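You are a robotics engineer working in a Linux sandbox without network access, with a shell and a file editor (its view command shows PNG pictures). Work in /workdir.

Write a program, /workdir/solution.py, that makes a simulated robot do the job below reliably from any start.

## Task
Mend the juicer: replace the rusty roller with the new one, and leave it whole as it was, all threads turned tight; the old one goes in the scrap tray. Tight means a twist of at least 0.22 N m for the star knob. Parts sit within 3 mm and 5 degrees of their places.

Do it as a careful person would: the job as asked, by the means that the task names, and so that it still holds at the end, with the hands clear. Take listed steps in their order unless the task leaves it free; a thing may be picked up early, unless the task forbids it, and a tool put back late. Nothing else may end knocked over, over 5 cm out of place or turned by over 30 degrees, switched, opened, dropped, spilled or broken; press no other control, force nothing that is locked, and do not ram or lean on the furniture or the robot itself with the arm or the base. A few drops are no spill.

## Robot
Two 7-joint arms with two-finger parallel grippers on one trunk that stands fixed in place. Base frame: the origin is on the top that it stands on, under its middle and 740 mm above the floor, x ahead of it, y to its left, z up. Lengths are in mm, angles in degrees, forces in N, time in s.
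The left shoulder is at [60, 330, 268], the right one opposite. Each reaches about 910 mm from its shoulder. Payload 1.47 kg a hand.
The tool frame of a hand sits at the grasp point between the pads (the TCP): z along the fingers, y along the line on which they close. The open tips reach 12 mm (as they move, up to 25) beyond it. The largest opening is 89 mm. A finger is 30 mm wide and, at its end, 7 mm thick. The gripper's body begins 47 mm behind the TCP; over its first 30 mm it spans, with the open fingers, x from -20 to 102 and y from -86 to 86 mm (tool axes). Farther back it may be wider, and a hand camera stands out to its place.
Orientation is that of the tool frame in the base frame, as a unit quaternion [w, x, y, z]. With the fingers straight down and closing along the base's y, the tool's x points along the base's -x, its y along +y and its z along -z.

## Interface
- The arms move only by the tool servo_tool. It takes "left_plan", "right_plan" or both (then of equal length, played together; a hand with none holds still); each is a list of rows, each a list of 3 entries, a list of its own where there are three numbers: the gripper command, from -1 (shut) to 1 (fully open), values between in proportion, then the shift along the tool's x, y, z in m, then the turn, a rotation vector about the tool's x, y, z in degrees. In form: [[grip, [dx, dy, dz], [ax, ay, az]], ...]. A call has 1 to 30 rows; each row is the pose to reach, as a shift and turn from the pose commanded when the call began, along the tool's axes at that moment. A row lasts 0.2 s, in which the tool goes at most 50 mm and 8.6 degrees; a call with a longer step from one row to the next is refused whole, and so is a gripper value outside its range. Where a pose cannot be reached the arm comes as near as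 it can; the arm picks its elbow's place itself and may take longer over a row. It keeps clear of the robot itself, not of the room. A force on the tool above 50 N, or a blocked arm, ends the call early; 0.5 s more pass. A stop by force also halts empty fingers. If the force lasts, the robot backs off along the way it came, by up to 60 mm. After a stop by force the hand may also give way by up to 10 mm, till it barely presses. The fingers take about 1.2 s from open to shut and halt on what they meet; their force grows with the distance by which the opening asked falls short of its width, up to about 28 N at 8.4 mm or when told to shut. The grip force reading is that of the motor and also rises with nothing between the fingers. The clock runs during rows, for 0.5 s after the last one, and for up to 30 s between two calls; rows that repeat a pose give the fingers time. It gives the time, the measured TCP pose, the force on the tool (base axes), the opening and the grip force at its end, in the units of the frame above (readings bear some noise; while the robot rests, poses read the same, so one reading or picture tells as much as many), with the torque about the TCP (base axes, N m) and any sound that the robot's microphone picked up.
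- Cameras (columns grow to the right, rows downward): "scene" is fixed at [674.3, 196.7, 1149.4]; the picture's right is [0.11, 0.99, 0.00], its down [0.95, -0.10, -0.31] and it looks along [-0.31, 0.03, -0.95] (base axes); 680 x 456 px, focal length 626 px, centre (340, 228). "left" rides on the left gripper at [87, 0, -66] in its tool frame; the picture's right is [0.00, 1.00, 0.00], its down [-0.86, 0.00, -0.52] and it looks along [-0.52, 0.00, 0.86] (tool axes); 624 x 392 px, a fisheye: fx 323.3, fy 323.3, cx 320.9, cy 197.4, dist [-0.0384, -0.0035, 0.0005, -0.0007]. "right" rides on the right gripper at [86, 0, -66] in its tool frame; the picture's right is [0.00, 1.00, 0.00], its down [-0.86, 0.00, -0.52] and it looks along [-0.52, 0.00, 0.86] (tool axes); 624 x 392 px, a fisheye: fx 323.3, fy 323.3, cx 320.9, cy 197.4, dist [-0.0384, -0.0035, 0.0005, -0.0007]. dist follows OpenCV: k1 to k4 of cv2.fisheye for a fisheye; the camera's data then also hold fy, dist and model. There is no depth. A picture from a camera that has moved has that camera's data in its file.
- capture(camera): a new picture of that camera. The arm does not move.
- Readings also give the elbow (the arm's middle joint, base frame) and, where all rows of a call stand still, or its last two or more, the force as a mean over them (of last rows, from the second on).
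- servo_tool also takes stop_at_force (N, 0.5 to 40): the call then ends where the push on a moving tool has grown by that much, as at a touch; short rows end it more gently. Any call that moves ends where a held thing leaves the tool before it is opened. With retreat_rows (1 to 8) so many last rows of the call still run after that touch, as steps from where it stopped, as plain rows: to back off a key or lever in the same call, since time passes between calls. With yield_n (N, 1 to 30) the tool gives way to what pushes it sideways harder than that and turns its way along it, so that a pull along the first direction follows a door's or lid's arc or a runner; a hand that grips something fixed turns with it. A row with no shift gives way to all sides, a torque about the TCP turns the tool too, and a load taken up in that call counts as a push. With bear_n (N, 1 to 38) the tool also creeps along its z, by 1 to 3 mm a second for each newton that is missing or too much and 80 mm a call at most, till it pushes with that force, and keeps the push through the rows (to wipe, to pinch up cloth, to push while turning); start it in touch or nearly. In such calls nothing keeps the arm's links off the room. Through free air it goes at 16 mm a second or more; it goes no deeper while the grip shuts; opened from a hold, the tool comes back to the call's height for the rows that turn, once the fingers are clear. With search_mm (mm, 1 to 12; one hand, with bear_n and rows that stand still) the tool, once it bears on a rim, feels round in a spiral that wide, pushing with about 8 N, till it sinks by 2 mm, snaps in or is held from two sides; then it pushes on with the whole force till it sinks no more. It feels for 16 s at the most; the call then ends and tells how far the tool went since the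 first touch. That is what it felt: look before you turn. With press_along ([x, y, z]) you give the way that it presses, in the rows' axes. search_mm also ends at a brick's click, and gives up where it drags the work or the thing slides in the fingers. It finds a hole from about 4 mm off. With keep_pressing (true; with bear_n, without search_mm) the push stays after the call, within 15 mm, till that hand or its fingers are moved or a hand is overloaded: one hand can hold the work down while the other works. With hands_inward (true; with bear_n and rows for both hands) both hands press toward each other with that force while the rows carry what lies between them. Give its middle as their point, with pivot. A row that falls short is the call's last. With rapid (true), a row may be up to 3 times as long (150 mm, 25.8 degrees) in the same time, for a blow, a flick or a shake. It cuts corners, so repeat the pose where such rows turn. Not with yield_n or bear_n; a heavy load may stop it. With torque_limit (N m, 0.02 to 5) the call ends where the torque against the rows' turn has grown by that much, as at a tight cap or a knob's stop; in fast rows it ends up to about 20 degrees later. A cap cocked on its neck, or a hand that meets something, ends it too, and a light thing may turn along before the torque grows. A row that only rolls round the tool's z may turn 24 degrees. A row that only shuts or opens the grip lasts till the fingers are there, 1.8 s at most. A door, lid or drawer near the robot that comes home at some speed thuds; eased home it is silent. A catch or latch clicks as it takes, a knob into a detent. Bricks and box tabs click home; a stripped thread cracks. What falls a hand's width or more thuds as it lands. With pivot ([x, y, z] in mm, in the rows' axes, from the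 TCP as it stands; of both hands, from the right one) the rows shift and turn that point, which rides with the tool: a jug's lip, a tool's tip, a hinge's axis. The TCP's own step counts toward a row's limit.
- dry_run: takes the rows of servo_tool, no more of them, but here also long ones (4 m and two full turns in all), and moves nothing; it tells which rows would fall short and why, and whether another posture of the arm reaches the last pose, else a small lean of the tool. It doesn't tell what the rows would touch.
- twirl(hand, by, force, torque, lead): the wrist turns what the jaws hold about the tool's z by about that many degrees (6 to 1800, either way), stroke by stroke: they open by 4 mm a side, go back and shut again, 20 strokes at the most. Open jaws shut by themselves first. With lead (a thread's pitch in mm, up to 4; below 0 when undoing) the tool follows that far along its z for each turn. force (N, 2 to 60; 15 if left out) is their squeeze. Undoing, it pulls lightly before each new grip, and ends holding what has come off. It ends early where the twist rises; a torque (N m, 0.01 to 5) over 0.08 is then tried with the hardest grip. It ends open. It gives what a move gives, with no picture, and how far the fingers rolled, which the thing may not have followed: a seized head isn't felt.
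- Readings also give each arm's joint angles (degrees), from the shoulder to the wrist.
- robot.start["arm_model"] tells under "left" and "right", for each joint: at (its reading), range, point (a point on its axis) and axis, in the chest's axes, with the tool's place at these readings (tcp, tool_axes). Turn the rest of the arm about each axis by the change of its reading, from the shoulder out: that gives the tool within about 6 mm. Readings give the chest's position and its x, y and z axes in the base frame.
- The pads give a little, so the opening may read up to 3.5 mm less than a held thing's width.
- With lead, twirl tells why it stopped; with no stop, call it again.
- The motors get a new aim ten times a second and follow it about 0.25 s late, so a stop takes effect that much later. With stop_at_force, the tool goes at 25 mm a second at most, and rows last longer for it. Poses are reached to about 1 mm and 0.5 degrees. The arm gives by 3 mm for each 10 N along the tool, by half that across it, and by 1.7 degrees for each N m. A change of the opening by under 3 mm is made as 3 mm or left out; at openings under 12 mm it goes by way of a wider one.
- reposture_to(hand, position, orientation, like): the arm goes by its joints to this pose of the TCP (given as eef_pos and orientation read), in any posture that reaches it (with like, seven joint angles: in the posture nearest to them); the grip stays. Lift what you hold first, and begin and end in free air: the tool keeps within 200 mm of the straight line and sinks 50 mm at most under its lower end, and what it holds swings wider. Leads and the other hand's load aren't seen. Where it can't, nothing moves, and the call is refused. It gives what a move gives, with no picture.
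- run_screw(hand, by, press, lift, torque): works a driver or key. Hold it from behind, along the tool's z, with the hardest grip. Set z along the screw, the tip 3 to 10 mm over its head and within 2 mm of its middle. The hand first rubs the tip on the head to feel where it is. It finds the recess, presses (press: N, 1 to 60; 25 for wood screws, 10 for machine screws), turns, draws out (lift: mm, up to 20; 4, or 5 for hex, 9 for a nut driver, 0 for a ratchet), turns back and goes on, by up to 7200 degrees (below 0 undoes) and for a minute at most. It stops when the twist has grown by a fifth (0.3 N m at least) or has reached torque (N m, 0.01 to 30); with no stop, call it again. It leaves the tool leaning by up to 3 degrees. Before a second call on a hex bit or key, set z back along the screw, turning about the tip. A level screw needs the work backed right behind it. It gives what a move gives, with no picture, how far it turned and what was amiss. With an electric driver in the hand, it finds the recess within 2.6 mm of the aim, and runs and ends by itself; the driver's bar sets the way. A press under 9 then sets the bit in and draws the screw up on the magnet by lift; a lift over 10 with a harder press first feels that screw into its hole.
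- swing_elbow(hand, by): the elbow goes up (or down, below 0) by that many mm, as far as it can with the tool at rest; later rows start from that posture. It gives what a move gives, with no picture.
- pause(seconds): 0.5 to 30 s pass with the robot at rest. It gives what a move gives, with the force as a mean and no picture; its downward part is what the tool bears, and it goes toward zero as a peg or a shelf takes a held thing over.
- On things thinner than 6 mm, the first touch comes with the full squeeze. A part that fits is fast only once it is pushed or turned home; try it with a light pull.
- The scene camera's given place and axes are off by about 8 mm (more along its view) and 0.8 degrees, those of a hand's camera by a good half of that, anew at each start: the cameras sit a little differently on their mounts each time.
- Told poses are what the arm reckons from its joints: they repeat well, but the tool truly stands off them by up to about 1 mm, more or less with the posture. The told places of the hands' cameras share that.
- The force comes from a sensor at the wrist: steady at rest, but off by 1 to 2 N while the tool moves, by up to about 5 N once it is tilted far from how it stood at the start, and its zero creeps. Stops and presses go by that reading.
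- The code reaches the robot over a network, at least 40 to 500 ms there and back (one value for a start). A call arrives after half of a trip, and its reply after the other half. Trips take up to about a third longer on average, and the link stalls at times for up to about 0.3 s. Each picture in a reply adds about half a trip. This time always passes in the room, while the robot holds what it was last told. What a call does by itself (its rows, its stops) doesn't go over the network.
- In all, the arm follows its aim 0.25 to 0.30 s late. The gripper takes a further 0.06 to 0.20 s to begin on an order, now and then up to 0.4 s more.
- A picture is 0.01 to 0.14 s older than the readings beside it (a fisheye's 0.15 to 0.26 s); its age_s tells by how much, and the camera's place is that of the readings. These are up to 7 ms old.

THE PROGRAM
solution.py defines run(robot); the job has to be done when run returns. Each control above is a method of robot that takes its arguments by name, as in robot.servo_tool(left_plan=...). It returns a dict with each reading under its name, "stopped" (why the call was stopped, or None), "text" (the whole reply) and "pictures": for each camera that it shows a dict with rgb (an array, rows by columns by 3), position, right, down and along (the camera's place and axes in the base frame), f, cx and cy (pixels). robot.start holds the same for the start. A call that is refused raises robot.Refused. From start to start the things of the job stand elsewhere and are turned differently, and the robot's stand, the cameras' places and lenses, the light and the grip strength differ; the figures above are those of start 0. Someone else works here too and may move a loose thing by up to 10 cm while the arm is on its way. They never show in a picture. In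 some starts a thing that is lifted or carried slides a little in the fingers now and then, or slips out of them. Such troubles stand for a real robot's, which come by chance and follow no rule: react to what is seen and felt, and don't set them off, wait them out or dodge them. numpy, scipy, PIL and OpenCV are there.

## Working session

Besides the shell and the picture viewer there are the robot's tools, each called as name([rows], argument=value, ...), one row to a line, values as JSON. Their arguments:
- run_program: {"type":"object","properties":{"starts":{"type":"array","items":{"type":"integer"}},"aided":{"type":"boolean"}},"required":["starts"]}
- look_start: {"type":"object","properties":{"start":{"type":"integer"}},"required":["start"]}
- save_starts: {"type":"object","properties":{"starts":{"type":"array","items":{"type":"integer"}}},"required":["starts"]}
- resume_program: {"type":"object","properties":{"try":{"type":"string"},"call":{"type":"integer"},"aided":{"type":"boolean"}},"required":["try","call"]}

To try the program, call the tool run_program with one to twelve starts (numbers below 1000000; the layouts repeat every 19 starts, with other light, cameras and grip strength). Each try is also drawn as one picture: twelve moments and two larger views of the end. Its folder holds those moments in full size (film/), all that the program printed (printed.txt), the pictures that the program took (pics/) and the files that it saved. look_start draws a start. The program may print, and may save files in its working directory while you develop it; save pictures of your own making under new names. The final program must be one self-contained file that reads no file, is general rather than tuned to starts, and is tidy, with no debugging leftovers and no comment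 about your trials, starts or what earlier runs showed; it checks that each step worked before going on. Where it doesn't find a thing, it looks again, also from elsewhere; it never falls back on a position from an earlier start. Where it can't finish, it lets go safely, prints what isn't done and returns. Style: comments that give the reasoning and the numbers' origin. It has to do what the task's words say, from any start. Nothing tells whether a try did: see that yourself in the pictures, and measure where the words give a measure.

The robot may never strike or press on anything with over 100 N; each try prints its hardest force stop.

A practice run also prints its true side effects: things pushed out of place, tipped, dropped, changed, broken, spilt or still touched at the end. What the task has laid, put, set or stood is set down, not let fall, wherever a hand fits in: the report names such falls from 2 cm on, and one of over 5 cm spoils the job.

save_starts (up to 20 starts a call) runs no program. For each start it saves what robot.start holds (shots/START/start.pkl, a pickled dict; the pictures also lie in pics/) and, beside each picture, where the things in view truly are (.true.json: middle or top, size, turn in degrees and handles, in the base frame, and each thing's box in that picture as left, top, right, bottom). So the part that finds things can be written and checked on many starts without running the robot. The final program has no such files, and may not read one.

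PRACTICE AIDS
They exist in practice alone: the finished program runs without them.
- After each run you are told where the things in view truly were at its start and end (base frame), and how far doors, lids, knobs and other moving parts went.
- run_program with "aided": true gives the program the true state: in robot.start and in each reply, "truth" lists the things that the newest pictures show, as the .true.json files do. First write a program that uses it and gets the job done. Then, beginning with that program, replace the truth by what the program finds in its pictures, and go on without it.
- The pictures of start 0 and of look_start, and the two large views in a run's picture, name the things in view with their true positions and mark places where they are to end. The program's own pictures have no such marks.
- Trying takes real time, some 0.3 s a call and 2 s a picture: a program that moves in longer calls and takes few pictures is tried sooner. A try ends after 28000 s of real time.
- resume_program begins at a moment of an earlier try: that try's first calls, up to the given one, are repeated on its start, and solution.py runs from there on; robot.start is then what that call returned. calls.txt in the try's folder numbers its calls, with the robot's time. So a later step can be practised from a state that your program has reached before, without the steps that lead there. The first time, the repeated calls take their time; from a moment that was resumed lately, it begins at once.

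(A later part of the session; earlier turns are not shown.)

```bash
cd /workdir && cat src/t_job.py
```

```text
# ---------------------------------------------------------------------------
# Handling: taking a part, and leaving it somewhere
# ---------------------------------------------------------------------------

class Handling(Bench):
    botched = ()  # the grasps that have failed since something was last picked up

    def reach_for(self, part, suits=None, rough=False):
        """Brings the open hand round a part; False if no grasp will do."""
        arm, part.rough = self.arm, rough
        for attempt in range(6):
            if part.pose is None:
                self.seek(part)
            arm.jaws = part.opening
            grasps = part.rough_grasps(arm) if rough else part.grasps(arm)
            grasps.sort(key=lambda grasp: sum(alike(grasp, other) for other in self.botched))
            grasp = arm.go_above(grasps, part.rise, self.solids(), part.opening, suits)
            if grasp is None:
                return False
            # If it was found again twice, the close views that miss it are just poor ones.
            if self.descend(part, grasp, attempt > 1):
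                return True
            arm.feel(raised(arm.at, grasp[2] + part.rise - arm.at[2]), 15.0)
        raise Trouble(f"the hand could not get round the {part.name}")

    def descend(self, part, grasp, trusting):
        """Comes down in two steps and looks before each, since someone may move the part meanwhile."""
        planned = part.pose
        for height in (part.rise / 2, 0):
            if not self.locate(part, [self.look()]) and not trusting:
                part.lose(planned.p)
                return False
            shift, swivel = part.pose.p - planned.p, part.swivel(planned)
            if np.linalg.norm(shift) > 6 or abs(swivel) > 8:
                return False
            if self.arm.feel(raised(grasp, height) + (*shift, swivel, 0), 5.0):
                self.botched += (grasp,)
                part.lose(planned.p)
                return False
        return True

    def pick_up(self, part):
        """Grips and lifts; the pads bring a loose thing to their middle."""
        arm, opening, seated = self.arm, part.opening, part.in_place
        if seated and part.grip is None:
            part.home = part.pose
        arm.grip(0.0)
        if not part.fills(arm.opening):
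            self.botched += (arm.at,)
            arm.grip(opening)
            part.lose(part.pose.p)
            raise Trouble(f"the fingers did not shut on the {part.name}")
        self.hold(part)
        if part.rough:
            # It may lie under an edge, so it is first drawn toward where there is most room.
            ways = [arm.at + (*15 * level(angle)[:2], 2, 0, 0) for angle in range(0, 360, 30)]
            arm.feel(ways[arm.gaps(ways, self.things()).argmax()], 10.0)
        # A roller leaves the juicer above its neighbours' pins.
        self.lift(135 if seated and isinstance(part, Roller) else 40)
        self.botched = ()

    def take(self, part):
        if self.held is not part:
            if not (self.reach_for(part) or self.reach_for(part, rough=True) or self.fetch(part) and self.reach_for(part)):
                raise Stuck(part)
            self.pick_up(part)

    def fetch(self, part):
        """Has the other arm bring a part out from where this one can't get at it, as by its own foot."""
        def has_room(rough):
            part.rough = rough
            grasps = [grasp for grasp in (part.rough_grasps if rough else part.grasps)(helper) if helper.spans([grasp])]
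            return grasps and helper.gaps(grasps, obstacles, part.opening).max() >= ROOM_TO_GRIP

        helper, obstacles = self.idle, self.scenery() + self.arm.column()
        if helper is self.main or not (has_room(False) or has_room(True)):
            return False
        self.hand_over(part.pose.p)
        helper.unwind(self.solids())
        views = self.look_down_on(part.pose.p, (180, 240, 300), (-70, 0, 70, -120, 120), 3)
        self.calibrate(views, part.looks(), part.pose, (3, 3, 3, 0, 0, 0), self.solids(part, seen=True))
        self.move_into_open(part)
        self.hand_over(self.juicer.p)
        return True

    def move_into_open(self, part):
        """Lays a part where it can be taken better."""
        self.take(part)
        self.put_down()

    def hold(self, part):
        grip = part.taken(self.arm.pose.inverse() * part.pose)
        self.held, part.pose, self.arm.load_width = part, None, self.arm.opening
        self.set_grip(grip.shifted((0, -grip((0, HANDLE_Y * (part is self.plate), part.middle))[1], 0)))
        dbg("grip", part.name, part.grip.p, part.grip.R[:, 2])
        dbg_held(self)  # DEV

    def set_grip(self, grip):
        self.held.grip, self.arm.load = grip, placed(self.held.model, grip)

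    def check_grip(self):
        """Measures how the thing sits in the fingers now.

        Its weight may have pulled it down between the pads. One view can hardly tell that from a
        slide sideways or a turn, so these are believed only where they fit clearly better.
        """
        arm, part = self.arm, self.held
        self.robot.tag = "held"  # DEV
        view = self.look()
        self.robot.tag = ""  # DEV
        view.fingers = placed(finger_solids(arm.opening), arm.pose)
        pose, frame = arm.pose * part.grip, upright(arm.pose((0, 0, 12)), heading_of(arm.pose))
        model, scenery = placed(part.looks(), frame.inverse() * pose), self.solids(seen=True)
        sunk, turned = (fit([view], model, frame, slack, scenery, (16, 12, 8, 5, 3, 2))
                        for slack in ((0, 0, 8, 0, 0, 0), (3, 0.5, 8, 0.5, 5, 1)))
        moved, share = turned if turned[1] > sunk[1] + 0.2 else sunk
        dbg("in hand", part.name, frame.local(sunk[0].p), round(sunk[1], 2), "|", frame.local(turned[0].p), turn_vector(frame.R.T @ turned[0].R), round(turned[1], 2))
        if share > part.sure:
            self.set_grip(arm.pose.inverse() * moved * frame.inverse() * pose)
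        dbg_held(self)  # DEV

    def let_go(self, pose):
        """Opens by 6 mm a side and rises clear; the part should then have this pose."""
        arm, part = self.arm, self.held
        part.pose, self.held, arm.load = pose, None, []
        arm.grip(part.width + 13)
        self.lift(part.rise)

    def lift(self, by):
        """Straight up; 18 N is over three times the heaviest part's weight."""
        if self.arm.feel(raised(self.arm.at, by), 18.0):
            raise Trouble("something caught on the way up")

    @staticmethod
    def resting(part, grip, place, heading, lean=0):
        """The stance in which a held part stands with its foot at this place, or lies on it."""
        tilt = wrap(lean - slant(grip))
        pose = hand_pose((0, 0, 0), heading, tilt) * grip
        under = pose((0, 0, part.foot))
        if lean:
            under = (*pose((0, 0, part.middle))[:2], lowest(placed(part.model, pose)))
        return stance(place - under, heading, tilt)

    def plate_heading(self, yaw):
        """The heading that gives the held plate this yaw."""
        plate = self.plate
        return yaw - (pose_of(self.resting(plate, plate.grip, np.zeros(3), 0.0)) * plate.grip).yaw

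    def free_spots(self, part):
        """Frames on the bench with room for the part, near the juicer but not crowded, the best first."""
        arm = self.arm
        things = self.things(part) + arm.column()
        if part is not self.plate and self.plate.in_place:
            # The plate is the hardest to find room for, so its spot is kept free.
            things += [solid for spot in itertools.islice(self.free_spots(self.plate), 1) for solid in placed(PLATE, spot)]
        # The hand will need room round the new roller and the block.
        things += [post(*other.pose.p[:2], 75, (0, 100), "unsure") for other in (self.new, self.block)
                   if other.pose is not None and other is not part]
        grid = self.juicer([(x, y, 0) for x in range(-440, 441, 20) for y in range(-240, 361, 20)])
        reach, own = (np.linalg.norm((grid - foot)[:, :2], axis=1) for foot in (self.main.foot, arm.foot))
        best_reach = 370 if isinstance(part, Roller) else np.clip(reach, 260, 480)
        # A knob belongs beyond its own end of the juicer, so that it isn't carried along the gap under the bed.
        near = self.juicer.p + 2 * ((part.home or self.juicer).p - self.juicer.p)
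        cost = np.linalg.norm((grid - near)[:, :2], axis=1) + 3 * np.abs(reach - best_reach)
        discs, spots = np.array(part.footprint, float), []
        for yaw in (0, 45, -45, 90, -90) if part is self.plate else (0,):
            centres = grid[:, None] + upright((0, 0, 0), self.juicer.yaw + yaw)(discs * (1, 1, 0))
            room = np.min([clearance(things, centres + z * UP, discs[:, 2]) for z in (10, 60, 110, 250)], (0, 2))
            room = np.minimum(room, (self.juicer.local(centres)[..., 1] - discs[:, 2]).min(1) - BENCH[1][0] - 30)
            spots += [(cost[i] + 4 * max(70 - room[i], 0) + abs(yaw), i, yaw)
                      for i in np.flatnonzero((room > 15) & (reach > 215) & (reach < 600) & (own < 640))]
        ring = np.array([(0.0, 0.0, 0.0)] + [0.7 * level(angle) for angle in range(0, 360, 60)])
        outline, offered = np.vstack([(x, y, 0) + radius * ring for x, y, radius in discs]), []
        for _, i, yaw in sorted(spots):
            if all(np.linalg.norm(grid[i] - place) > 45 or yaw != other for place, other in offered):
                offered.append((grid[i], yaw))
                spot = upright(grid[i], self.juicer.yaw + yaw)
                if self.bare(spot(outline), self.views).mean() > 0.8:
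                    yield spot

    def parking_stances(self, leans):
        """Ways to leave the held part on the bench."""
        arm, part = self.arm, self.held
        for lean, spot in itertools.product(leans, itertools.islice(self.free_spots(part), 25)):
            if part is self.plate:
                headings = [self.plate_heading(spot.yaw)]
            elif lean or abs(slant(part.grip)) > 25:
                # Across the arm's reach, a tilted hand can come from either side.
                headings = [arm.outward(spot.p) + by for by in (90, -90, 45, -45, 0)]
            else:
                headings = arm.headings(spot.p, 45)
            for heading in headings:
                goal = self.resting(part, part.grip, spot.p, heading, lean)
                # A knob that is held by the pads' corners has to drop its last few mm.
                drop = max(0.0, 3 - arm.gaps([goal], placed(ROOM[:1], self.juicer), part.width, [])[0])
                if drop < 9:
                    yield raised(goal, drop)

    def park(self):
        """Sets the held part down on a free piece of the bench: upright, else lying, else as it is held."""
        arm, part = self.arm, self.held

        def leads_on(goal, joints):
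            """What is left lying should lie so that the next grip can stand it up."""
            left = copy.copy(part)
            left.pose = pose_of(goal) * part.grip
            return left.standing or any(arm.approaches(
                left.grasps(arm)[:part.righting], part.rise, self.solids(), left.opening, [],
                start=raised(goal, 45), joints=joints))

        proper = [] if part.rough else list(self.parking_stances(part.leans))
        anyhow = self.parking_stances([slant(part.grip) + tilt for tilt in (0, 25, -25)])
        for stances, suits in ((proper, leads_on), (proper, None), (anyhow, None)):
            goal = arm.go_above(stances, 45, self.solids(), part.width + 13, suits)
            if goal is not None:
                break
        else:
            raise Trouble(f"there is no room to put the {part.name} down")
        # It may have sunk in the fingers by a centimetre or more.
        height = arm.touch_down(goal, 4.0, 20.0)
        dbg("parked", part.name, height, goal[3:])
        if not -8 < height < 20:
            raise Trouble(f"the {part.name} did not come to rest on the bench")
        pose = pose_of(arm.at) * part.grip
        pose = pose.shifted(-lowest(placed(part.model, pose)) * UP)
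        self.let_go(upright(pose.p * (1, 1, 0), pose.yaw) if pose.R[2, 2] > 0.98 else pose)
        if not (self.locate(part, [self.look()]) if part.standing else self.inspect(part)):
            part.lose(pose.p)

    def insert(self, seat, headings, rise, lead):
        """Lowers the held part till its foot is at the seat; False if the hand can't get there.

        It enters its hole over the last lead mm. On the rim it would stop by that much too high.
        """
        arm, part = self.arm, self.held
        goals = [self.resting(part, part.grip, seat, heading) for heading in headings]
        goal = None if part.rough else arm.go_above(goals, rise, self.solids(), part.width + 13)
        if goal is None:
            return False
        for height in (rise, lead + 8):
            if height < rise and arm.feel(raised(goal, height), 5.0):
                raise Trouble(f"the {part.name} met something above its place")
            self.check_grip()
            goal = self.resting(part, part.grip, seat, self.plate_heading(part.home.yaw) if part is self.plate else goal[3])
        arm.feel(raised(goal, lead + 3), 5.0)
        height = arm.touch_down(goal, 7.0, lead + 3)
        dbg("depth", height, arm.pose.p - goal[:3])
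        if height > part.play:
            arm.call(arm.rows([arm.aim] * 3), arm.aim, bear_n=12, search_mm=5)
            height = arm.touch_down(raised(arm.at, goal[2] - arm.at[2]), 7.0, lead)
            dbg("searched", height, arm.pose.p - goal[:3])
        if abs(height) > part.play:
            raise Trouble(f"the {part.name} did not go into its place")
        return True

    def stand_in_block(self):
        """Leaves the held roller upright in the block's hole, if the hand can."""
        part = self.held
        if self.block.pose is None or not self.insert(self.hole, self.arm.headings(self.hole), 50, PIN):
            return False
        self.let_go(upright(self.hole - part.foot * UP))
        return True

    @property
    def hole(self):
        return self.block.pose((0, 0, BLOCK_TOP - PIN))

    def put_down(self):
        if not (isinstance(self.held, Roller) and self.stand_in_block()):
            self.park()

    def recover(self, trouble):
        """Gets the hand back into free air, and notes a part that has fallen."""
        arm, part = self.arm, self.held
        if isinstance(trouble, Lost) and part:
            part.lose(arm.pose.p)
            self.held, arm.load = None, []
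            arm.grip(part.width + 13)
        elif isinstance(trouble, Stuck) and trouble.part.pose:
            trouble.part.lose(trouble.part.pose.p)
        elif not part and arm.jaws < arm.opening - 3:
            arm.grip(arm.opening + 12)
        obstacles = self.solids()
        for by in (135, 80, 40):
            path = blend([arm.at, raised(arm.at, min(by, max(20, 270 - arm.at[2])))], 20.0, 8.0)
< truncated lines 288-316 >
...f first:
            arm.roll(first, 0.0)
        arm.move(stance((*knob.home.p[:2], knob.pose.p[2] + KNOB_GRIP), arm.at[3]))
        return last - first

    def unscrew(self, knob):
        """Turns the knob anticlockwise till a pull of 4 mm brings it along.

        While the thread holds, that pull takes 5 N or more.
        """
        arm, turned = self.arm, 0
        if knob.grip is None:
            knob.home = upright((*knob.pose.p[:2], knob.home.p[2]))
        while turned < 2 * 360 * THREAD:
            angle = self.wind_back(knob, 1)
            if angle < 30:
                break
            free, arm.jaws = arm.force[2], 0.0
            arm.roll(angle, angle / 360, pull=4.0)
            turned += angle
            knob.pose = knob.home.shifted(min(THREAD, knob.pose.p[2] - knob.home.p[2] + angle / 360) * UP)
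            dbg("stroke", angle, turned, "pull", arm.force[2] - free)
            if abs(arm.opening - knob.width) > 4:
                knob.lose(knob.home.p)
                break
            if arm.force[2] - free > -2 and knob.pose.p[2] > knob.home.p[2] + THREAD / 3:
                knob.pose = upright((*knob.home.p[:2], arm.pose.p[2] - KNOB_GRIP))
                self.hold(knob)
                self.lift(25)
                return
            arm.grip(knob.opening - 4)
        raise Trouble("a star knob does not come off")

    def stand_up(self, knob):
        """A fallen knob needs a quarter turn or two, and first a move if it lies badly."""
        for _ in range(5):
            if self.held is knob:
                self.park()
            if knob.pose is None:
                self.seek(knob)
            if knob.in_place or knob.standing and knob.pose.p[2] < 3:
                return
            self.take(knob)
        raise Trouble("a star knob could not be stood up")

    def gather(self, knob):
        """A knob that lies out of reach on the bench can wait; there may be more room round it later."""
        try:
            self.stand_up(knob)
        except Stuck:
            if knob.pose.p[2] > BED_TOP:
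                raise

    def take_off(self, knob):
        for _ in range(3):
            self.gather(knob)
            if not knob.in_place:
                return
            if not self.reach_for(knob):
                raise Trouble("a star knob is out of reach")
            if knob.in_place:
                self.unscrew(knob)
        raise Trouble("a star knob is still on its stud")

    def put_on(self, knob):
        """Sets the knob on its stud, where the thread begins."""
        if self.held is not knob:
            self.stand_up(knob)
        if not knob.in_place:
            self.take(knob)
            start = knob.home.shifted(THREAD * UP)
            if not self.insert(start.p, self.arm.headings(start.p), 30, STUD_TOP - KNOB_SEAT - THREAD):
                raise Trouble("a star knob can't be brought to its stud")
            self.let_go(start)

    def screw_on(self, knob):
        """Runs the knob down till it is snug, and has the robot tighten it.

        The twist is 0.05 N m on the free thread and then rises by 0.017 for each degree.
        The last strokes are slower, as the stop comes 0.3 s late.
        """
        arm = self.arm
        self.put_on(knob)
        if not (self.reach_for(knob) and knob.in_place):
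            raise Trouble("a star knob did not stay on its stud")
        for _ in range(int(2 * 360 * THREAD / 90)):
            angle, gap = self.wind_back(knob, -1), knob.pose.p[2] - knob.home.p[2]
            arm.grip(0.0)
            if abs(arm.opening - knob.width) > 4:
                knob.lose(knob.home.p)
                break
            # The hand leads the thread by 0.7 mm, a push of about 3 N that makes it catch.
            snug = arm.roll(angle, angle / 360 - 0.7, 23 if gap > 2 else 11, torque_limit=0.12)
            knob.pose = knob.home.shifted(max(0.0, gap + angle / 360) * UP)
            dbg("on", angle, gap, snug, arm.force, arm.torque)
            arm.grip(knob.opening - 4)
            if snug and self.tighten(knob):
                self.lift(knob.rise)
                knob.pose = knob.home
                if self.locate(knob, [self.look()]) and knob.in_place:
                    return
                knob.lose(knob.home.p)
                break
        raise Trouble("a star knob did not get tight")

    def tighten(self, knob):
        """0.4 N m leaves a good margin over the 0.22 asked, and is about half of what the pads can pass on."""
        arm = self.arm
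        low, high = arm.roll_range(self.solids(knob), knob.opening)
        arm.roll(min(high, (low + high) / 2 + 30), 0.0)
        stopped = arm.order("twirl", hand=arm.hand, by=60, force=28, torque=0.4, lead=1.0)
        dbg("twirl", stopped, low, high, heading_of(arm.aim), heading_of(arm.pose))
        arm.aim = arm.pose
        arm.grip(knob.opening)
        return "torque asked" in (stopped or "")

    def lift_plate(self):
        self.take(self.plate)
        self.park()

    def refit_plate(self):
        plate = self.plate
        for knob in self.knobs if self.held is not plate else ():
            self.gather(knob)
        self.take(plate)
        if not self.insert(plate.home.p, [self.plate_heading(plate.home.yaw)], 45, STUD_TOP - PLATE_SEAT + 1):
            raise Trouble("the cheek plate can't be brought to its place")
        self.let_go(plate.home)
        self.confirm(plate)

    def confirm(self, part):
        """Sees that a part has stayed in its place in the juicer."""
        if not (self.locate(part, [self.look()]) and part.in_place or self.inspect(part) and part.in_place):
            part.lose(part.home.p)
            raise Trouble(f"the {part.name} is not in its place")

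    def find_tray(self):
        tray = self.tray
        views = [] if tray.pose is None else self.look_down_on(tray.pose.p, (230, 280, 330), (-40, 40, 0), 2)
        if not (views and self.locate(tray, views)):
            tray.lose(self.juicer.p if tray.pose is None else tray.pose.p)
            self.seek(tray)
        return views

    def swings(self, grip):
        """Paths that set a held roller's lower pin on the tray's floor and swing round it till it lies.

        The roller pivots between the pads, so the hand keeps its tilt. With each path come the roller's leans.
        """
        tray, pad = self.tray.pose, np.array([0.0, 0.0, 14.0])
        for skew, side, way, held in itertools.product((0, 15, -15, 30, -30), (0, 180), (1, -1), (grip, grip * HALF_TURN)):
            along = level(tray.yaw + side + skew)
            heading, hangs = bearing(way * along), slant(held)
            length = (pad - held((0, 0, self.old.foot))) @ held.R[:, 2]
            for tilt in (way * 90 - hangs, way * 30, way * 18, way * 42, -way * 18, -way * 30):
                first = way * (hangs + tilt)
                if -40 < tilt < 58 and 15 <= first <= 90.1:
                    path, leans = [], np.radians(np.linspace(first, 90, int(90.1 - first) // 3 + 1))
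                    for cos, sin in zip(np.cos(leans), np.sin(leans)):
                        # It rests on the pin's rounded end, and at last on the body's rim.
                        height = max(length * cos + 4 * sin, (length - PIN) * cos + 22 * sin)
                        point = tray((0, 0, 4)) + (60 - length * sin) * along + height * UP
                        path.append(stance(hand_pose(point, heading, tilt)(-pad), heading, tilt))
                    yield path, way * leans

    def free_swings(self, grip, **state):
        """Those swings that the arm can get to, follow and rise from."""
        arm, obstacles = self.arm, self.solids(self.old)
        for path, leans in self.swings(grip):
            clear = [raised(path[-1], by) for by in (25, 50, 80)]
            if (arm.spans(path) and arm.gaps(path + clear, obstacles, 57, []).min() > 2 and arm.route(
                    raised(path[0], 50), obstacles, path[::5] + [path[-1], clear[-1]], opening=self.old.width,
                    load=placed(self.old.model, grip), **state)):
                yield path, leans

    def lay_in_tray(self):
        arm, part, tray, self.laid = self.arm, self.held, self.tray, False
        for _ in range(3):
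            planned = tray.pose
            for path, leans in self.free_swings(part.grip):
                if arm.travel(raised(path[0], 50), self.solids(), path[::5] + [path[-1], raised(path[-1], 80)]):
                    break
            else:
                raise Trouble("the scrap tray is out of reach")
            if not self.locate(tray, [self.look()]):
                self.find_tray()
            if np.linalg.norm(tray.pose.p - planned.p) < 8 and abs(wrap(2 * (tray.pose.yaw - planned.yaw))) < 16:
                break
        else:
            raise Trouble("the scrap tray does not stay in one place")
        sunk = arm.touch_down(path[0], 4.0, 20.0)
        dbg("tray touch", sunk, path[0][3:], len(path))
        if not -8 < sunk < 25:
            raise Trouble("the tray's floor was not felt")
        # A roller that has sunk in the fingers swings on a longer arm.
        longer, along = sunk / max(math.cos(leans[0]), 0.5), level(path[0][3])
        path = [five + (*longer * (math.cos(lean) * UP - (math.sin(lean) - math.sin(leans[0])) * along), 0, 0)
                for five, lean in zip(path, leans)]
        arm.play(path[1:], stop_at_force=20)
        dbg("swung", arm.force, arm.pose.p - path[-1][:3])
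        if len(path) > 1 and arm.pose.p[2] > path[-1][2] + 12:
            raise Trouble("the rusty roller did not lie down in the tray")
        self.laid = True
        self.let_go(pointing(tray.pose((0, 0, 26)), along))

    def scrap(self):
        """A roller that has fallen into the tray is taken up again and laid there, if it can be."""
        part = self.old

        def leads_to_tray(grasp, joints):
            grip = part.taken(pose_of(grasp).inverse() * part.pose)
            return part.in_place or any(self.free_swings(grip, start=raised(grasp, 40), joints=joints))

        self.find_tray()
        for _ in range(2):
            if self.held is not part and not (self.laid and self.tray.holds(part)):
                if self.reach_for(part, leads_to_tray):
                    self.pick_up(part)
                elif not self.tray.holds(part):
                    self.move_into_open(part)
        if self.held is part:
            self.lay_in_tray()
        self.check_tray()

    def check_tray(self):
        part, views = self.old, self.find_tray()
        if not (views and self.locate(part, views)):
            part.lose(self.tray.pose.p)
            self.seek(part)
        if not self.tray.holds(part):
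            raise Trouble("the rusty roller is not in the scrap tray")

    def fit_new_roller(self):
        """Straight into the juicer if it can be held nearly upright, else by way of the block."""
        arm, part = self.arm, self.new
        part.home = self.old.home
        bush, sides = part.home((0, 0, part.foot)), part.ring_headings(arm)

        def leads_to(seat, headings, rise, steepest):
            def suits(grasp, joints):
                grip = part.taken(pose_of(grasp).inverse() * part.pose)
                goals = [self.resting(part, grip, seat, heading) for heading in headings]
                return abs(slant(grip)) < steepest and any(arm.approaches(
                    goals, rise, self.solids(part), part.width + 13, placed(part.model, grip),
                    start=raised(grasp, 40), joints=joints))
            return suits

        for _ in range(5):
            if self.held is not part:
                if not self.reach_for(part, leads_to(bush, sides, 135, 26)):
                    if self.block.pose is None:
                        self.seek(self.block)
                    if not self.reach_for(part, leads_to(self.hole, arm.headings(self.hole, 30), 50, 59)):
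                        self.move_into_open(part)
                        continue
                self.pick_up(part)
            if abs(slant(part.grip)) < 30 and self.insert(bush, sides, 135, PIN):
                self.let_go(part.home)
                return self.confirm(part)
            self.put_down()
        raise Trouble("the new roller can't be brought to its place")

    def insist(self, step):
        """Tries a step up to nine times. A grip that has failed twice is given up for a new one."""
        failures = []
        while True:
            try:
                if failures:
                    self.recover(failures[-1])
                if self.held and (len(failures) in (2, 4, 6) or self.held.rough):
                    self.put_down()
                return step()
            except Trouble as trouble:
                dbg("TROUBLE", trouble, [f.name for f in _tb.extract_tb(trouble.__traceback__)][1:])
                failures.append(trouble)
                if len(failures) == 9:
                    raise

    def leave_rusty_roller(self):
        """Someone may have been at the tray meanwhile."""
        try:
            self.check_tray()
        except Trouble:
            self.scrap()

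    def steps(self):
        first, second = self.knobs
        return [("finding the juicer and its parts", self.survey),
                ("taking off the first star knob", lambda: self.take_off(first)),
                ("taking off the second star knob", lambda: self.take_off(second)),
                ("lifting off the cheek plate", self.lift_plate),
                ("putting the rusty roller in the scrap tray", self.scrap),
                ("fitting the new roller", self.fit_new_roller),
                ("putting the cheek plate back", self.refit_plate),
                ("tightening the first star knob", lambda: self.screw_on(first)),
                ("tightening the second star knob", lambda: self.screw_on(second)),
                ("seeing that the rusty roller is still in the tray", self.leave_rusty_roller)]

    def give_up(self, trouble):
        """Leaves nothing in the hand; where no proper place is to be had, it is set down on what is below."""
        for leave in (self.put_down, self.set_down_here):
            try:
                self.recover(trouble)
                if self.held:
                    leave()
            except Trouble as further:
                trouble = further

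    def set_down_here(self):
        self.arm.feel(raised(self.arm.at, -self.arm.at[2]), 5.0)
        self.let_go(None)


def run(robot):
    robot = Recorder(robot)  # DEV
    job = Job(robot)
    steps = job.steps()
    for index, (_, step) in enumerate(steps):
        dbg("STEP", _)
        try:
            job.insist(step)
        except Trouble as trouble:
            job.give_up(trouble)
            print(f"Stopped, because {trouble}. Not done: {'; '.join(name for name, _ in steps[index:])}.")
            dbg("GAVE UP", trouble)
            return
    print("The juicer is mended, and the rusty roller is in the scrap tray.")
    dbg("DONE")
```

```bash
cd /workdir && sed -n 280,320p src/t_job.py && cat src/r_bench.py
```

```text
            arm.grip(part.width + 13)
        elif isinstance(trouble, Stuck) and trouble.part.pose:
            trouble.part.lose(trouble.part.pose.p)
        elif not part and arm.jaws < arm.opening - 3:
            arm.grip(arm.opening + 12)
        obstacles = self.solids()
        for by in (135, 80, 40):
            path = blend([arm.at, raised(arm.at, min(by, max(20, 270 - arm.at[2])))], 20.0, 8.0)
            if arm.trace(arm.joints, path, obstacles)[0] is not None and arm.gaps(path[-1:], obstacles, load=[])[0] > 0:
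                arm.feel(path[-1], 25.0)
                break
        arm.unwind(obstacles)
        if self.main is self.idle:
            if self.held:
                self.put_down()
            self.hand_over(self.juicer.p)


def slant(grip):
    """By how much a held part hangs toward the camera's side of the fingers."""
    x, _, z = -grip.R[:, 2]
    return math.degrees(math.atan2(x, z))


# ---------------------------------------------------------------------------
# The job. Each step starts from what is known, so it can be tried again.
# ---------------------------------------------------------------------------

class Job(Handling):
    laid = False  # whether the rusty roller was set down in the tray

    def wind_back(self, knob, way):
        """Turns the open hand on a knob to the start of a stroke; gives the stroke's angle."""
        arm = self.arm
        low, high = arm.roll_range(self.solids(knob), knob.opening)
        first, last = (low, high)[::way]
        if first:
            arm.roll(first, 0.0)
        arm.move(stance((*knob.home.p[:2], knob.pose.p[2] + KNOB_GRIP), arm.at[3]))
        return last - first



# ---------------------------------------------------------------------------
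# The bench: what stands where
# ---------------------------------------------------------------------------

class Bench:
    """Finds the things, keeps track of them, and takes the pictures for it."""

    def __init__(self, robot):
        self.robot, self.arms = robot, [Arm(robot, hand) for hand in ("left", "right")]
        self.arm, self.idle = self.arms
        self.main = None  # the arm that does the job; the other one only helps it out
        self.juicer, self.held, self.views = None, None, []
        self.knobs = [Knob("star knob", KNOB) for _ in STUDS]
        self.plate = Plate("cheek plate", PLATE)
        self.rollers = [Roller("roller", roller()) for _ in BUSHES]
        self.old, self.new = None, Roller("new roller", roller())
        self.tray, self.leaflet = Tray("scrap tray", TRAY), Leaflet("leaflet", LEAFLET)
        self.block = Block("block", BLOCK)

    def solids(self, *without, seen=False):
        """All that is known to stand there; if seen, as a camera sees it."""
        return self.scenery(*without, seen=seen) + self.idle.solids() + (self.arm.column() if seen else [])

    def scenery(self, *without, seen=False):
        """The same without the arms."""
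        if self.juicer is None:
            # Till the juicer is found, nothing on the bench is taken to be over 270 mm high.
            return MAST + [box((0, 1000), (-1000, 1000), (0, 270), "unsure")]
        solids = MAST + placed(ROOM + ([] if self.juicer in without else BED + FITTINGS), self.juicer)
        for part in [*self.knobs, self.plate, *self.rollers, self.new, self.tray, self.leaflet, self.block]:
            if part.pose is not None and part not in without:
                solids += placed(part.looks() if seen and part is self.plate else part.model, part.pose)
        return solids

    def things(self, *without):
        """All that stands there but the bench itself."""
        return [solid for solid in self.solids(*without) if solid.paint != "wood"]

    def look(self):
        arm = self.arm
        picture = self.robot.capture(camera=arm.hand)["pictures"][arm.hand]
        load = [Solid(solid.frame, solid.half + 2, solid.is_round, "hand") for solid in arm.load]
        return View(picture, arm.mount, placed(finger_solids(arm.opening) + load, arm.pose))

    def look_down_on(self, point, heights, turns, count):
        """Up to count views of a point, from these heights and turns off the wrist's mid-range."""
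        arm, views, used = self.arm, [], set()
        outward = arm.outward(point)
        # An upright hand can't come nearer than 200 mm to its shoulder's axis.
        reach = np.linalg.norm((point - arm.foot)[:2])
        for back, height, by in itertools.product((0, 70, 140), heights, turns):
            over = arm.foot + max(reach - back, 215) * level(outward) + height * UP
            goal = stance(over + 25 * level(outward + by), outward + by)
            if len(views) < (min(count, 2) if back else count) and by not in used and arm.travel(goal, self.solids()):
                used.add(by)
                views.append(self.look())
        return views

    def area(self, point=None, within=170):
        """The bench, or the part of it round a point."""
        if point is None:
            return self.juicer, (-560, 560), BENCH[1]
        return Frame(point * (1, 1, 0)), (-within, within), (-within, within)

    def locate(self, part, views, area=None):
        """Fits the part where it was last seen, and wherever else these views suggest.

        It takes several views to tell how a fallen thing lies, and on what.
        """
        scenery, tumbled = self.solids(part, seen=True), part.handled and len(views) > 1
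        area = area or self.area(part.pose and part.pose.p)

        def guesses(floors):
            return part.guesses(lambda *patch: search(views, *patch, area, scenery, floors=floors), tumbled)

        poses = [pose for pose in (part.pose, part.home if tumbled else None) if pose]
        fits = [part.fit(views, pose, scenery) for pose in poses + ([] if part.in_place else guesses([0.0]))]
        fits.sort(key=lambda found: -found[1])
        if tumbled:
            # A free fit always finds a few more edges, so it has to be clearly better.
            poses = [pose for pose, _ in fits[:3]] + ([] if part.in_place else guesses(FLOORS))
            fits += [(pose, 0.85 * share) for pose, share in (part.fit(views, pose, scenery, True) for pose in poses)]
        pose, share = max(fits, key=lambda found: found[1], default=(None, 0))
        dbg("locate", part.name, len(views), len(fits), sorted([round(float(f[1]), 2) for f in fits])[::-1][:5], pose and (self.juicer.local(pose.p), self.juicer.R.T @ pose.R[:, 2], round(wrap(pose.yaw - self.juicer.yaw), 1)), part.pose and pose and np.linalg.norm(part.pose.p - pose.p).round(1), dbg_err(self, part, pose))
        if share >= part.sure:
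            part.pose = pose
        return share >= part.sure

    def inspect(self, part):
        """A closer look from up to three sides."""
        heights = [part.pose.p[2] + by for by in (160, 220, 290)]
        views = self.look_down_on(part.pose.p, heights, (-70, 0, 70, -120, 120), 3)
        return len(views) > 1 and self.locate(part, views)

    def seek(self, part):
        """Looks for a part from ever new places, those nearest to where it was last seen first."""
        last = self.juicer.p if part.last_seen is None else part.last_seen
        spots = [self.juicer((x, y, 0)) for x in range(-450, 451, 180) for y in (-200, 0, 200, 400)]
        spots = [last] + sorted(spots, key=lambda spot: np.linalg.norm((spot - last)[:2]))
        views = []
        for spot in spots:
            part.pose = None
            fresh = self.look_down_on(spot, (300, 350), (-50, 50, 0), 2 if spot is last else 1)
            views = (views + fresh)[-3:]
            if fresh and self.locate(part, views, self.area()) and (not part.handled or self.inspect(part)):
                return
        part.pose = None
        raise Trouble(f"the {part.name} was not found")

    def spot_juicer(self, views):
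        """The juicer's place to a few cm, by its green plate; its handle and label tell the front."""
        model = BED + FITTINGS + placed(PLATE + PLATE_MARKS, Frame(PLATE_SEAT * UP))
        model += [solid for x, y in STUDS for solid in placed(KNOB, Frame((x, y, KNOB_SEAT)))]
        model += [solid for x, y in BUSHES for solid in placed(roller(), Frame((x, y, ROLLER_SEAT)))]
        bench = [box((-2000, 2000), (-2000, 2000), (-40, 0), "wood")]
        for frame in search(views, "green", (200, 99), KNOB_SEAT, (Frame(), (0, 900), (-800, 800)), bench):
            ways = []
            for flip in (0, 180):
                guess = frame * upright((0, 0, 0), flip) * Frame((0, -HANDLE_Y, 0))
                ways.append([fit([view], model, guess, (30, 30, 0, 0, 0, 10), bench, (16, 12, 8, 5, 3, 2))
                             for view in views])
            fits = max(ways, key=lambda fits: sum(share for _, share in fits))
            # The hands' cameras are told more truly than the scene's, which comes first.
            pose, share = max(fits[1:] + [(fits[0][0], fits[0][1] * 0.6)], key=lambda found: found[1])
            if share > 0.28:
                return pose
        return None

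    def find_juicer(self):
        pictures = self.robot.start["pictures"]
        views = [View(pictures["scene"])]
        views += [View(pictures[arm.hand], None, placed(finger_solids(arm.opening), arm.pose)) for arm in self.arms]
        lookouts = itertools.product((0, 40, -40, 75, -75), (self.arms, self.arms[::-1]))
        while (pose := self.spot_juicer(views)) is None:
            angle, (self.arm, self.idle) = next(lookouts, (None, self.arms))
            if angle is None:
                raise Trouble("the juicer was not found")
            if self.arm.travel(stance(self.arm.foot + 330 * level(angle) + 400 * UP, angle), self.solids()):
                views = [View(self.robot.capture(camera="scene")["pictures"]["scene"]), self.look()]
        self.arm, self.idle = sorted(self.arms, key=lambda arm: np.linalg.norm(arm.foot - pose.p))
        self.main = self.arm
        self.settle(pose)
        # The walls' places hang on this pose, so it is bettered before the other arm is moved near them.
        self.arm.unwind(self.solids())
        self.settle(self.spot_juicer(views[:1] + self.look_down_on(pose.p, (330, 380), (45, -45, 0), 2)) or pose)

    def settle(self, pose):
        """Sets the juicer's pose, and with it those of the parts in it."""
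        self.juicer = pose
        homes = [upright((x, y, KNOB_SEAT)) for x, y in STUDS] + [Frame(PLATE_SEAT * UP)]
        middle = np.mean(BUSHES, 0)
        homes += [upright((x, y, ROLLER_SEAT), bearing((x, y) - middle)) for x, y in BUSHES]
        for part, home in zip([*self.knobs, self.plate, *self.rollers], homes):
            part.home = part.pose = pose * home

    def change_arms(self):
        self.arm, self.idle = self.idle, self.arm

    def hand_over(self, point):
        """Folds the arm away from a point, and goes on with the other one."""
        arm, inward = self.arm, -np.sign(self.arm.foot[1])
        if arm is self.main or np.linalg.norm((arm.pose.p - point)[:2]) < 580:
            # The main arm has room along the bench's front; the other may have a wall on its outer side.
            angles = range(-90, 1, 15) if arm is self.main else range(-15, 61, 15)
            spots = [stance(arm.foot + reach * level(inward * angle) + 330 * UP, inward * (angle - 30))
                     for reach in (200, 240, 280, 330, 400) for angle in angles]
            spots.sort(key=lambda spot: -np.linalg.norm(spot[:2] - point[:2]))
            obstacles, arm.jaws = self.solids(), 0.0
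            arm.unwind(obstacles)
            for spot in spots:
                if arm.gaps([spot], obstacles)[0] > 45 and arm.travel(spot, obstacles):
                    break
        self.change_arms()

    def calibrate(self, views, model, pose, slack, scenery):
        """Fits a thing's pose together with the camera's seat on its mount."""
        found = fit(views, model, pose, slack, scenery, (24, 16, 12, 8, 5, 3, 2, 2), calibrate=True)
        if found[1] > 0.4:
            self.arm.mount = views[0].told.inverse() * views[0].camera
        return found

    def survey(self):
        """Views from all round fix the juicer, the camera's seat on its mount and all else."""
        self.find_juicer()
        self.change_arms()
        self.hand_over(self.juicer.p)
        arm, juicer = self.arm, self.juicer
        outward = arm.outward(juicer.p)
        # 300 mm up, the fingers clear the leaflet, whose place isn't known yet.
        goals = [stance(juicer.p + 50 * level(outward + by) + 300 * UP, outward + by) for by in (-110, -35, 35, 110)]
        goals = goals[::-1] if wrap(arm.at[3] - outward) > 0 else goals
        goals += [stance(juicer.p + 30 * level(juicer.yaw + side) + 230 * UP, juicer.yaw + side) for side in (0, 180)]
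        goals += [stance(point, arm.outward(point)) for point in juicer([(-200, 0, 300), (200, 0, 300)])]
        self.views = [self.look() for goal in goals if arm.travel(goal, self.solids())]
        inside = [*self.knobs, self.plate, *self.rollers]
        model = BED + FITTINGS + [solid for part in inside for solid in placed(
            part.looks() if part is self.plate else part.model, juicer.inverse() * part.pose)]
        pose, share = self.calibrate(self.views, model, juicer, (20, 20, 0, 0, 0, 3),
                                     self.solids(juicer, *inside, seen=True))
        if len(self.views) < 4 or share < 0.4:
            raise Trouble("the juicer could not be measured")
        self.settle(pose)
        dbg("juicer", pose.p, pose.yaw, share, len(self.views), arm.mount.p, turn_vector(arm.mount.R), "coarse off", pose.local(juicer.p))
        self.old = max(self.rollers, key=self.rustiness)
        self.old.name, self.old.rusty = "rusty roller", True
        dbg("rust", [round(self.rustiness(r), 2) for r in self.rollers])
        for part in (self.leaflet, self.tray, self.block, self.new):
            if not self.locate(part, self.views, self.area()) and part is not self.block:
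                self.seek(part)

    def rustiness(self, part):
        """How red the roller's upper pin is, where the survey's views show it."""
        point, reds = part.pose((0, 0, 60)), []
        for view in self.views:
            pixel = view.project(point)[None]
            if view.holds(pixel)[0] and view.cast(pixel, self.solids())[1][0] > np.linalg.norm(point - view.camera.p) - 9:
                reds.append(sample(view.tones, pixel[None])[0, 0, 0])
        return float(np.median(reds)) if reds else 0.0

    def bare(self, points, views):
        """For each point on the bench, whether the views show plain wood there."""
        scenery, wood, other = self.solids(seen=True), 0, 0
        for view in views:
            pixels = view.project(points)
            shown = view.holds(pixels) & (view.cast(pixels, scenery)[0] == "wood")
            shades = sample(view.balanced, pixels[None])[0]
            strange = sum(likeness(shades, colour) for colour in ("grey", "green", "blue", "rust")) > 0.5
            wood, other = wood + (shown & ~strange), other + (shown & strange)
        return wood > other
```

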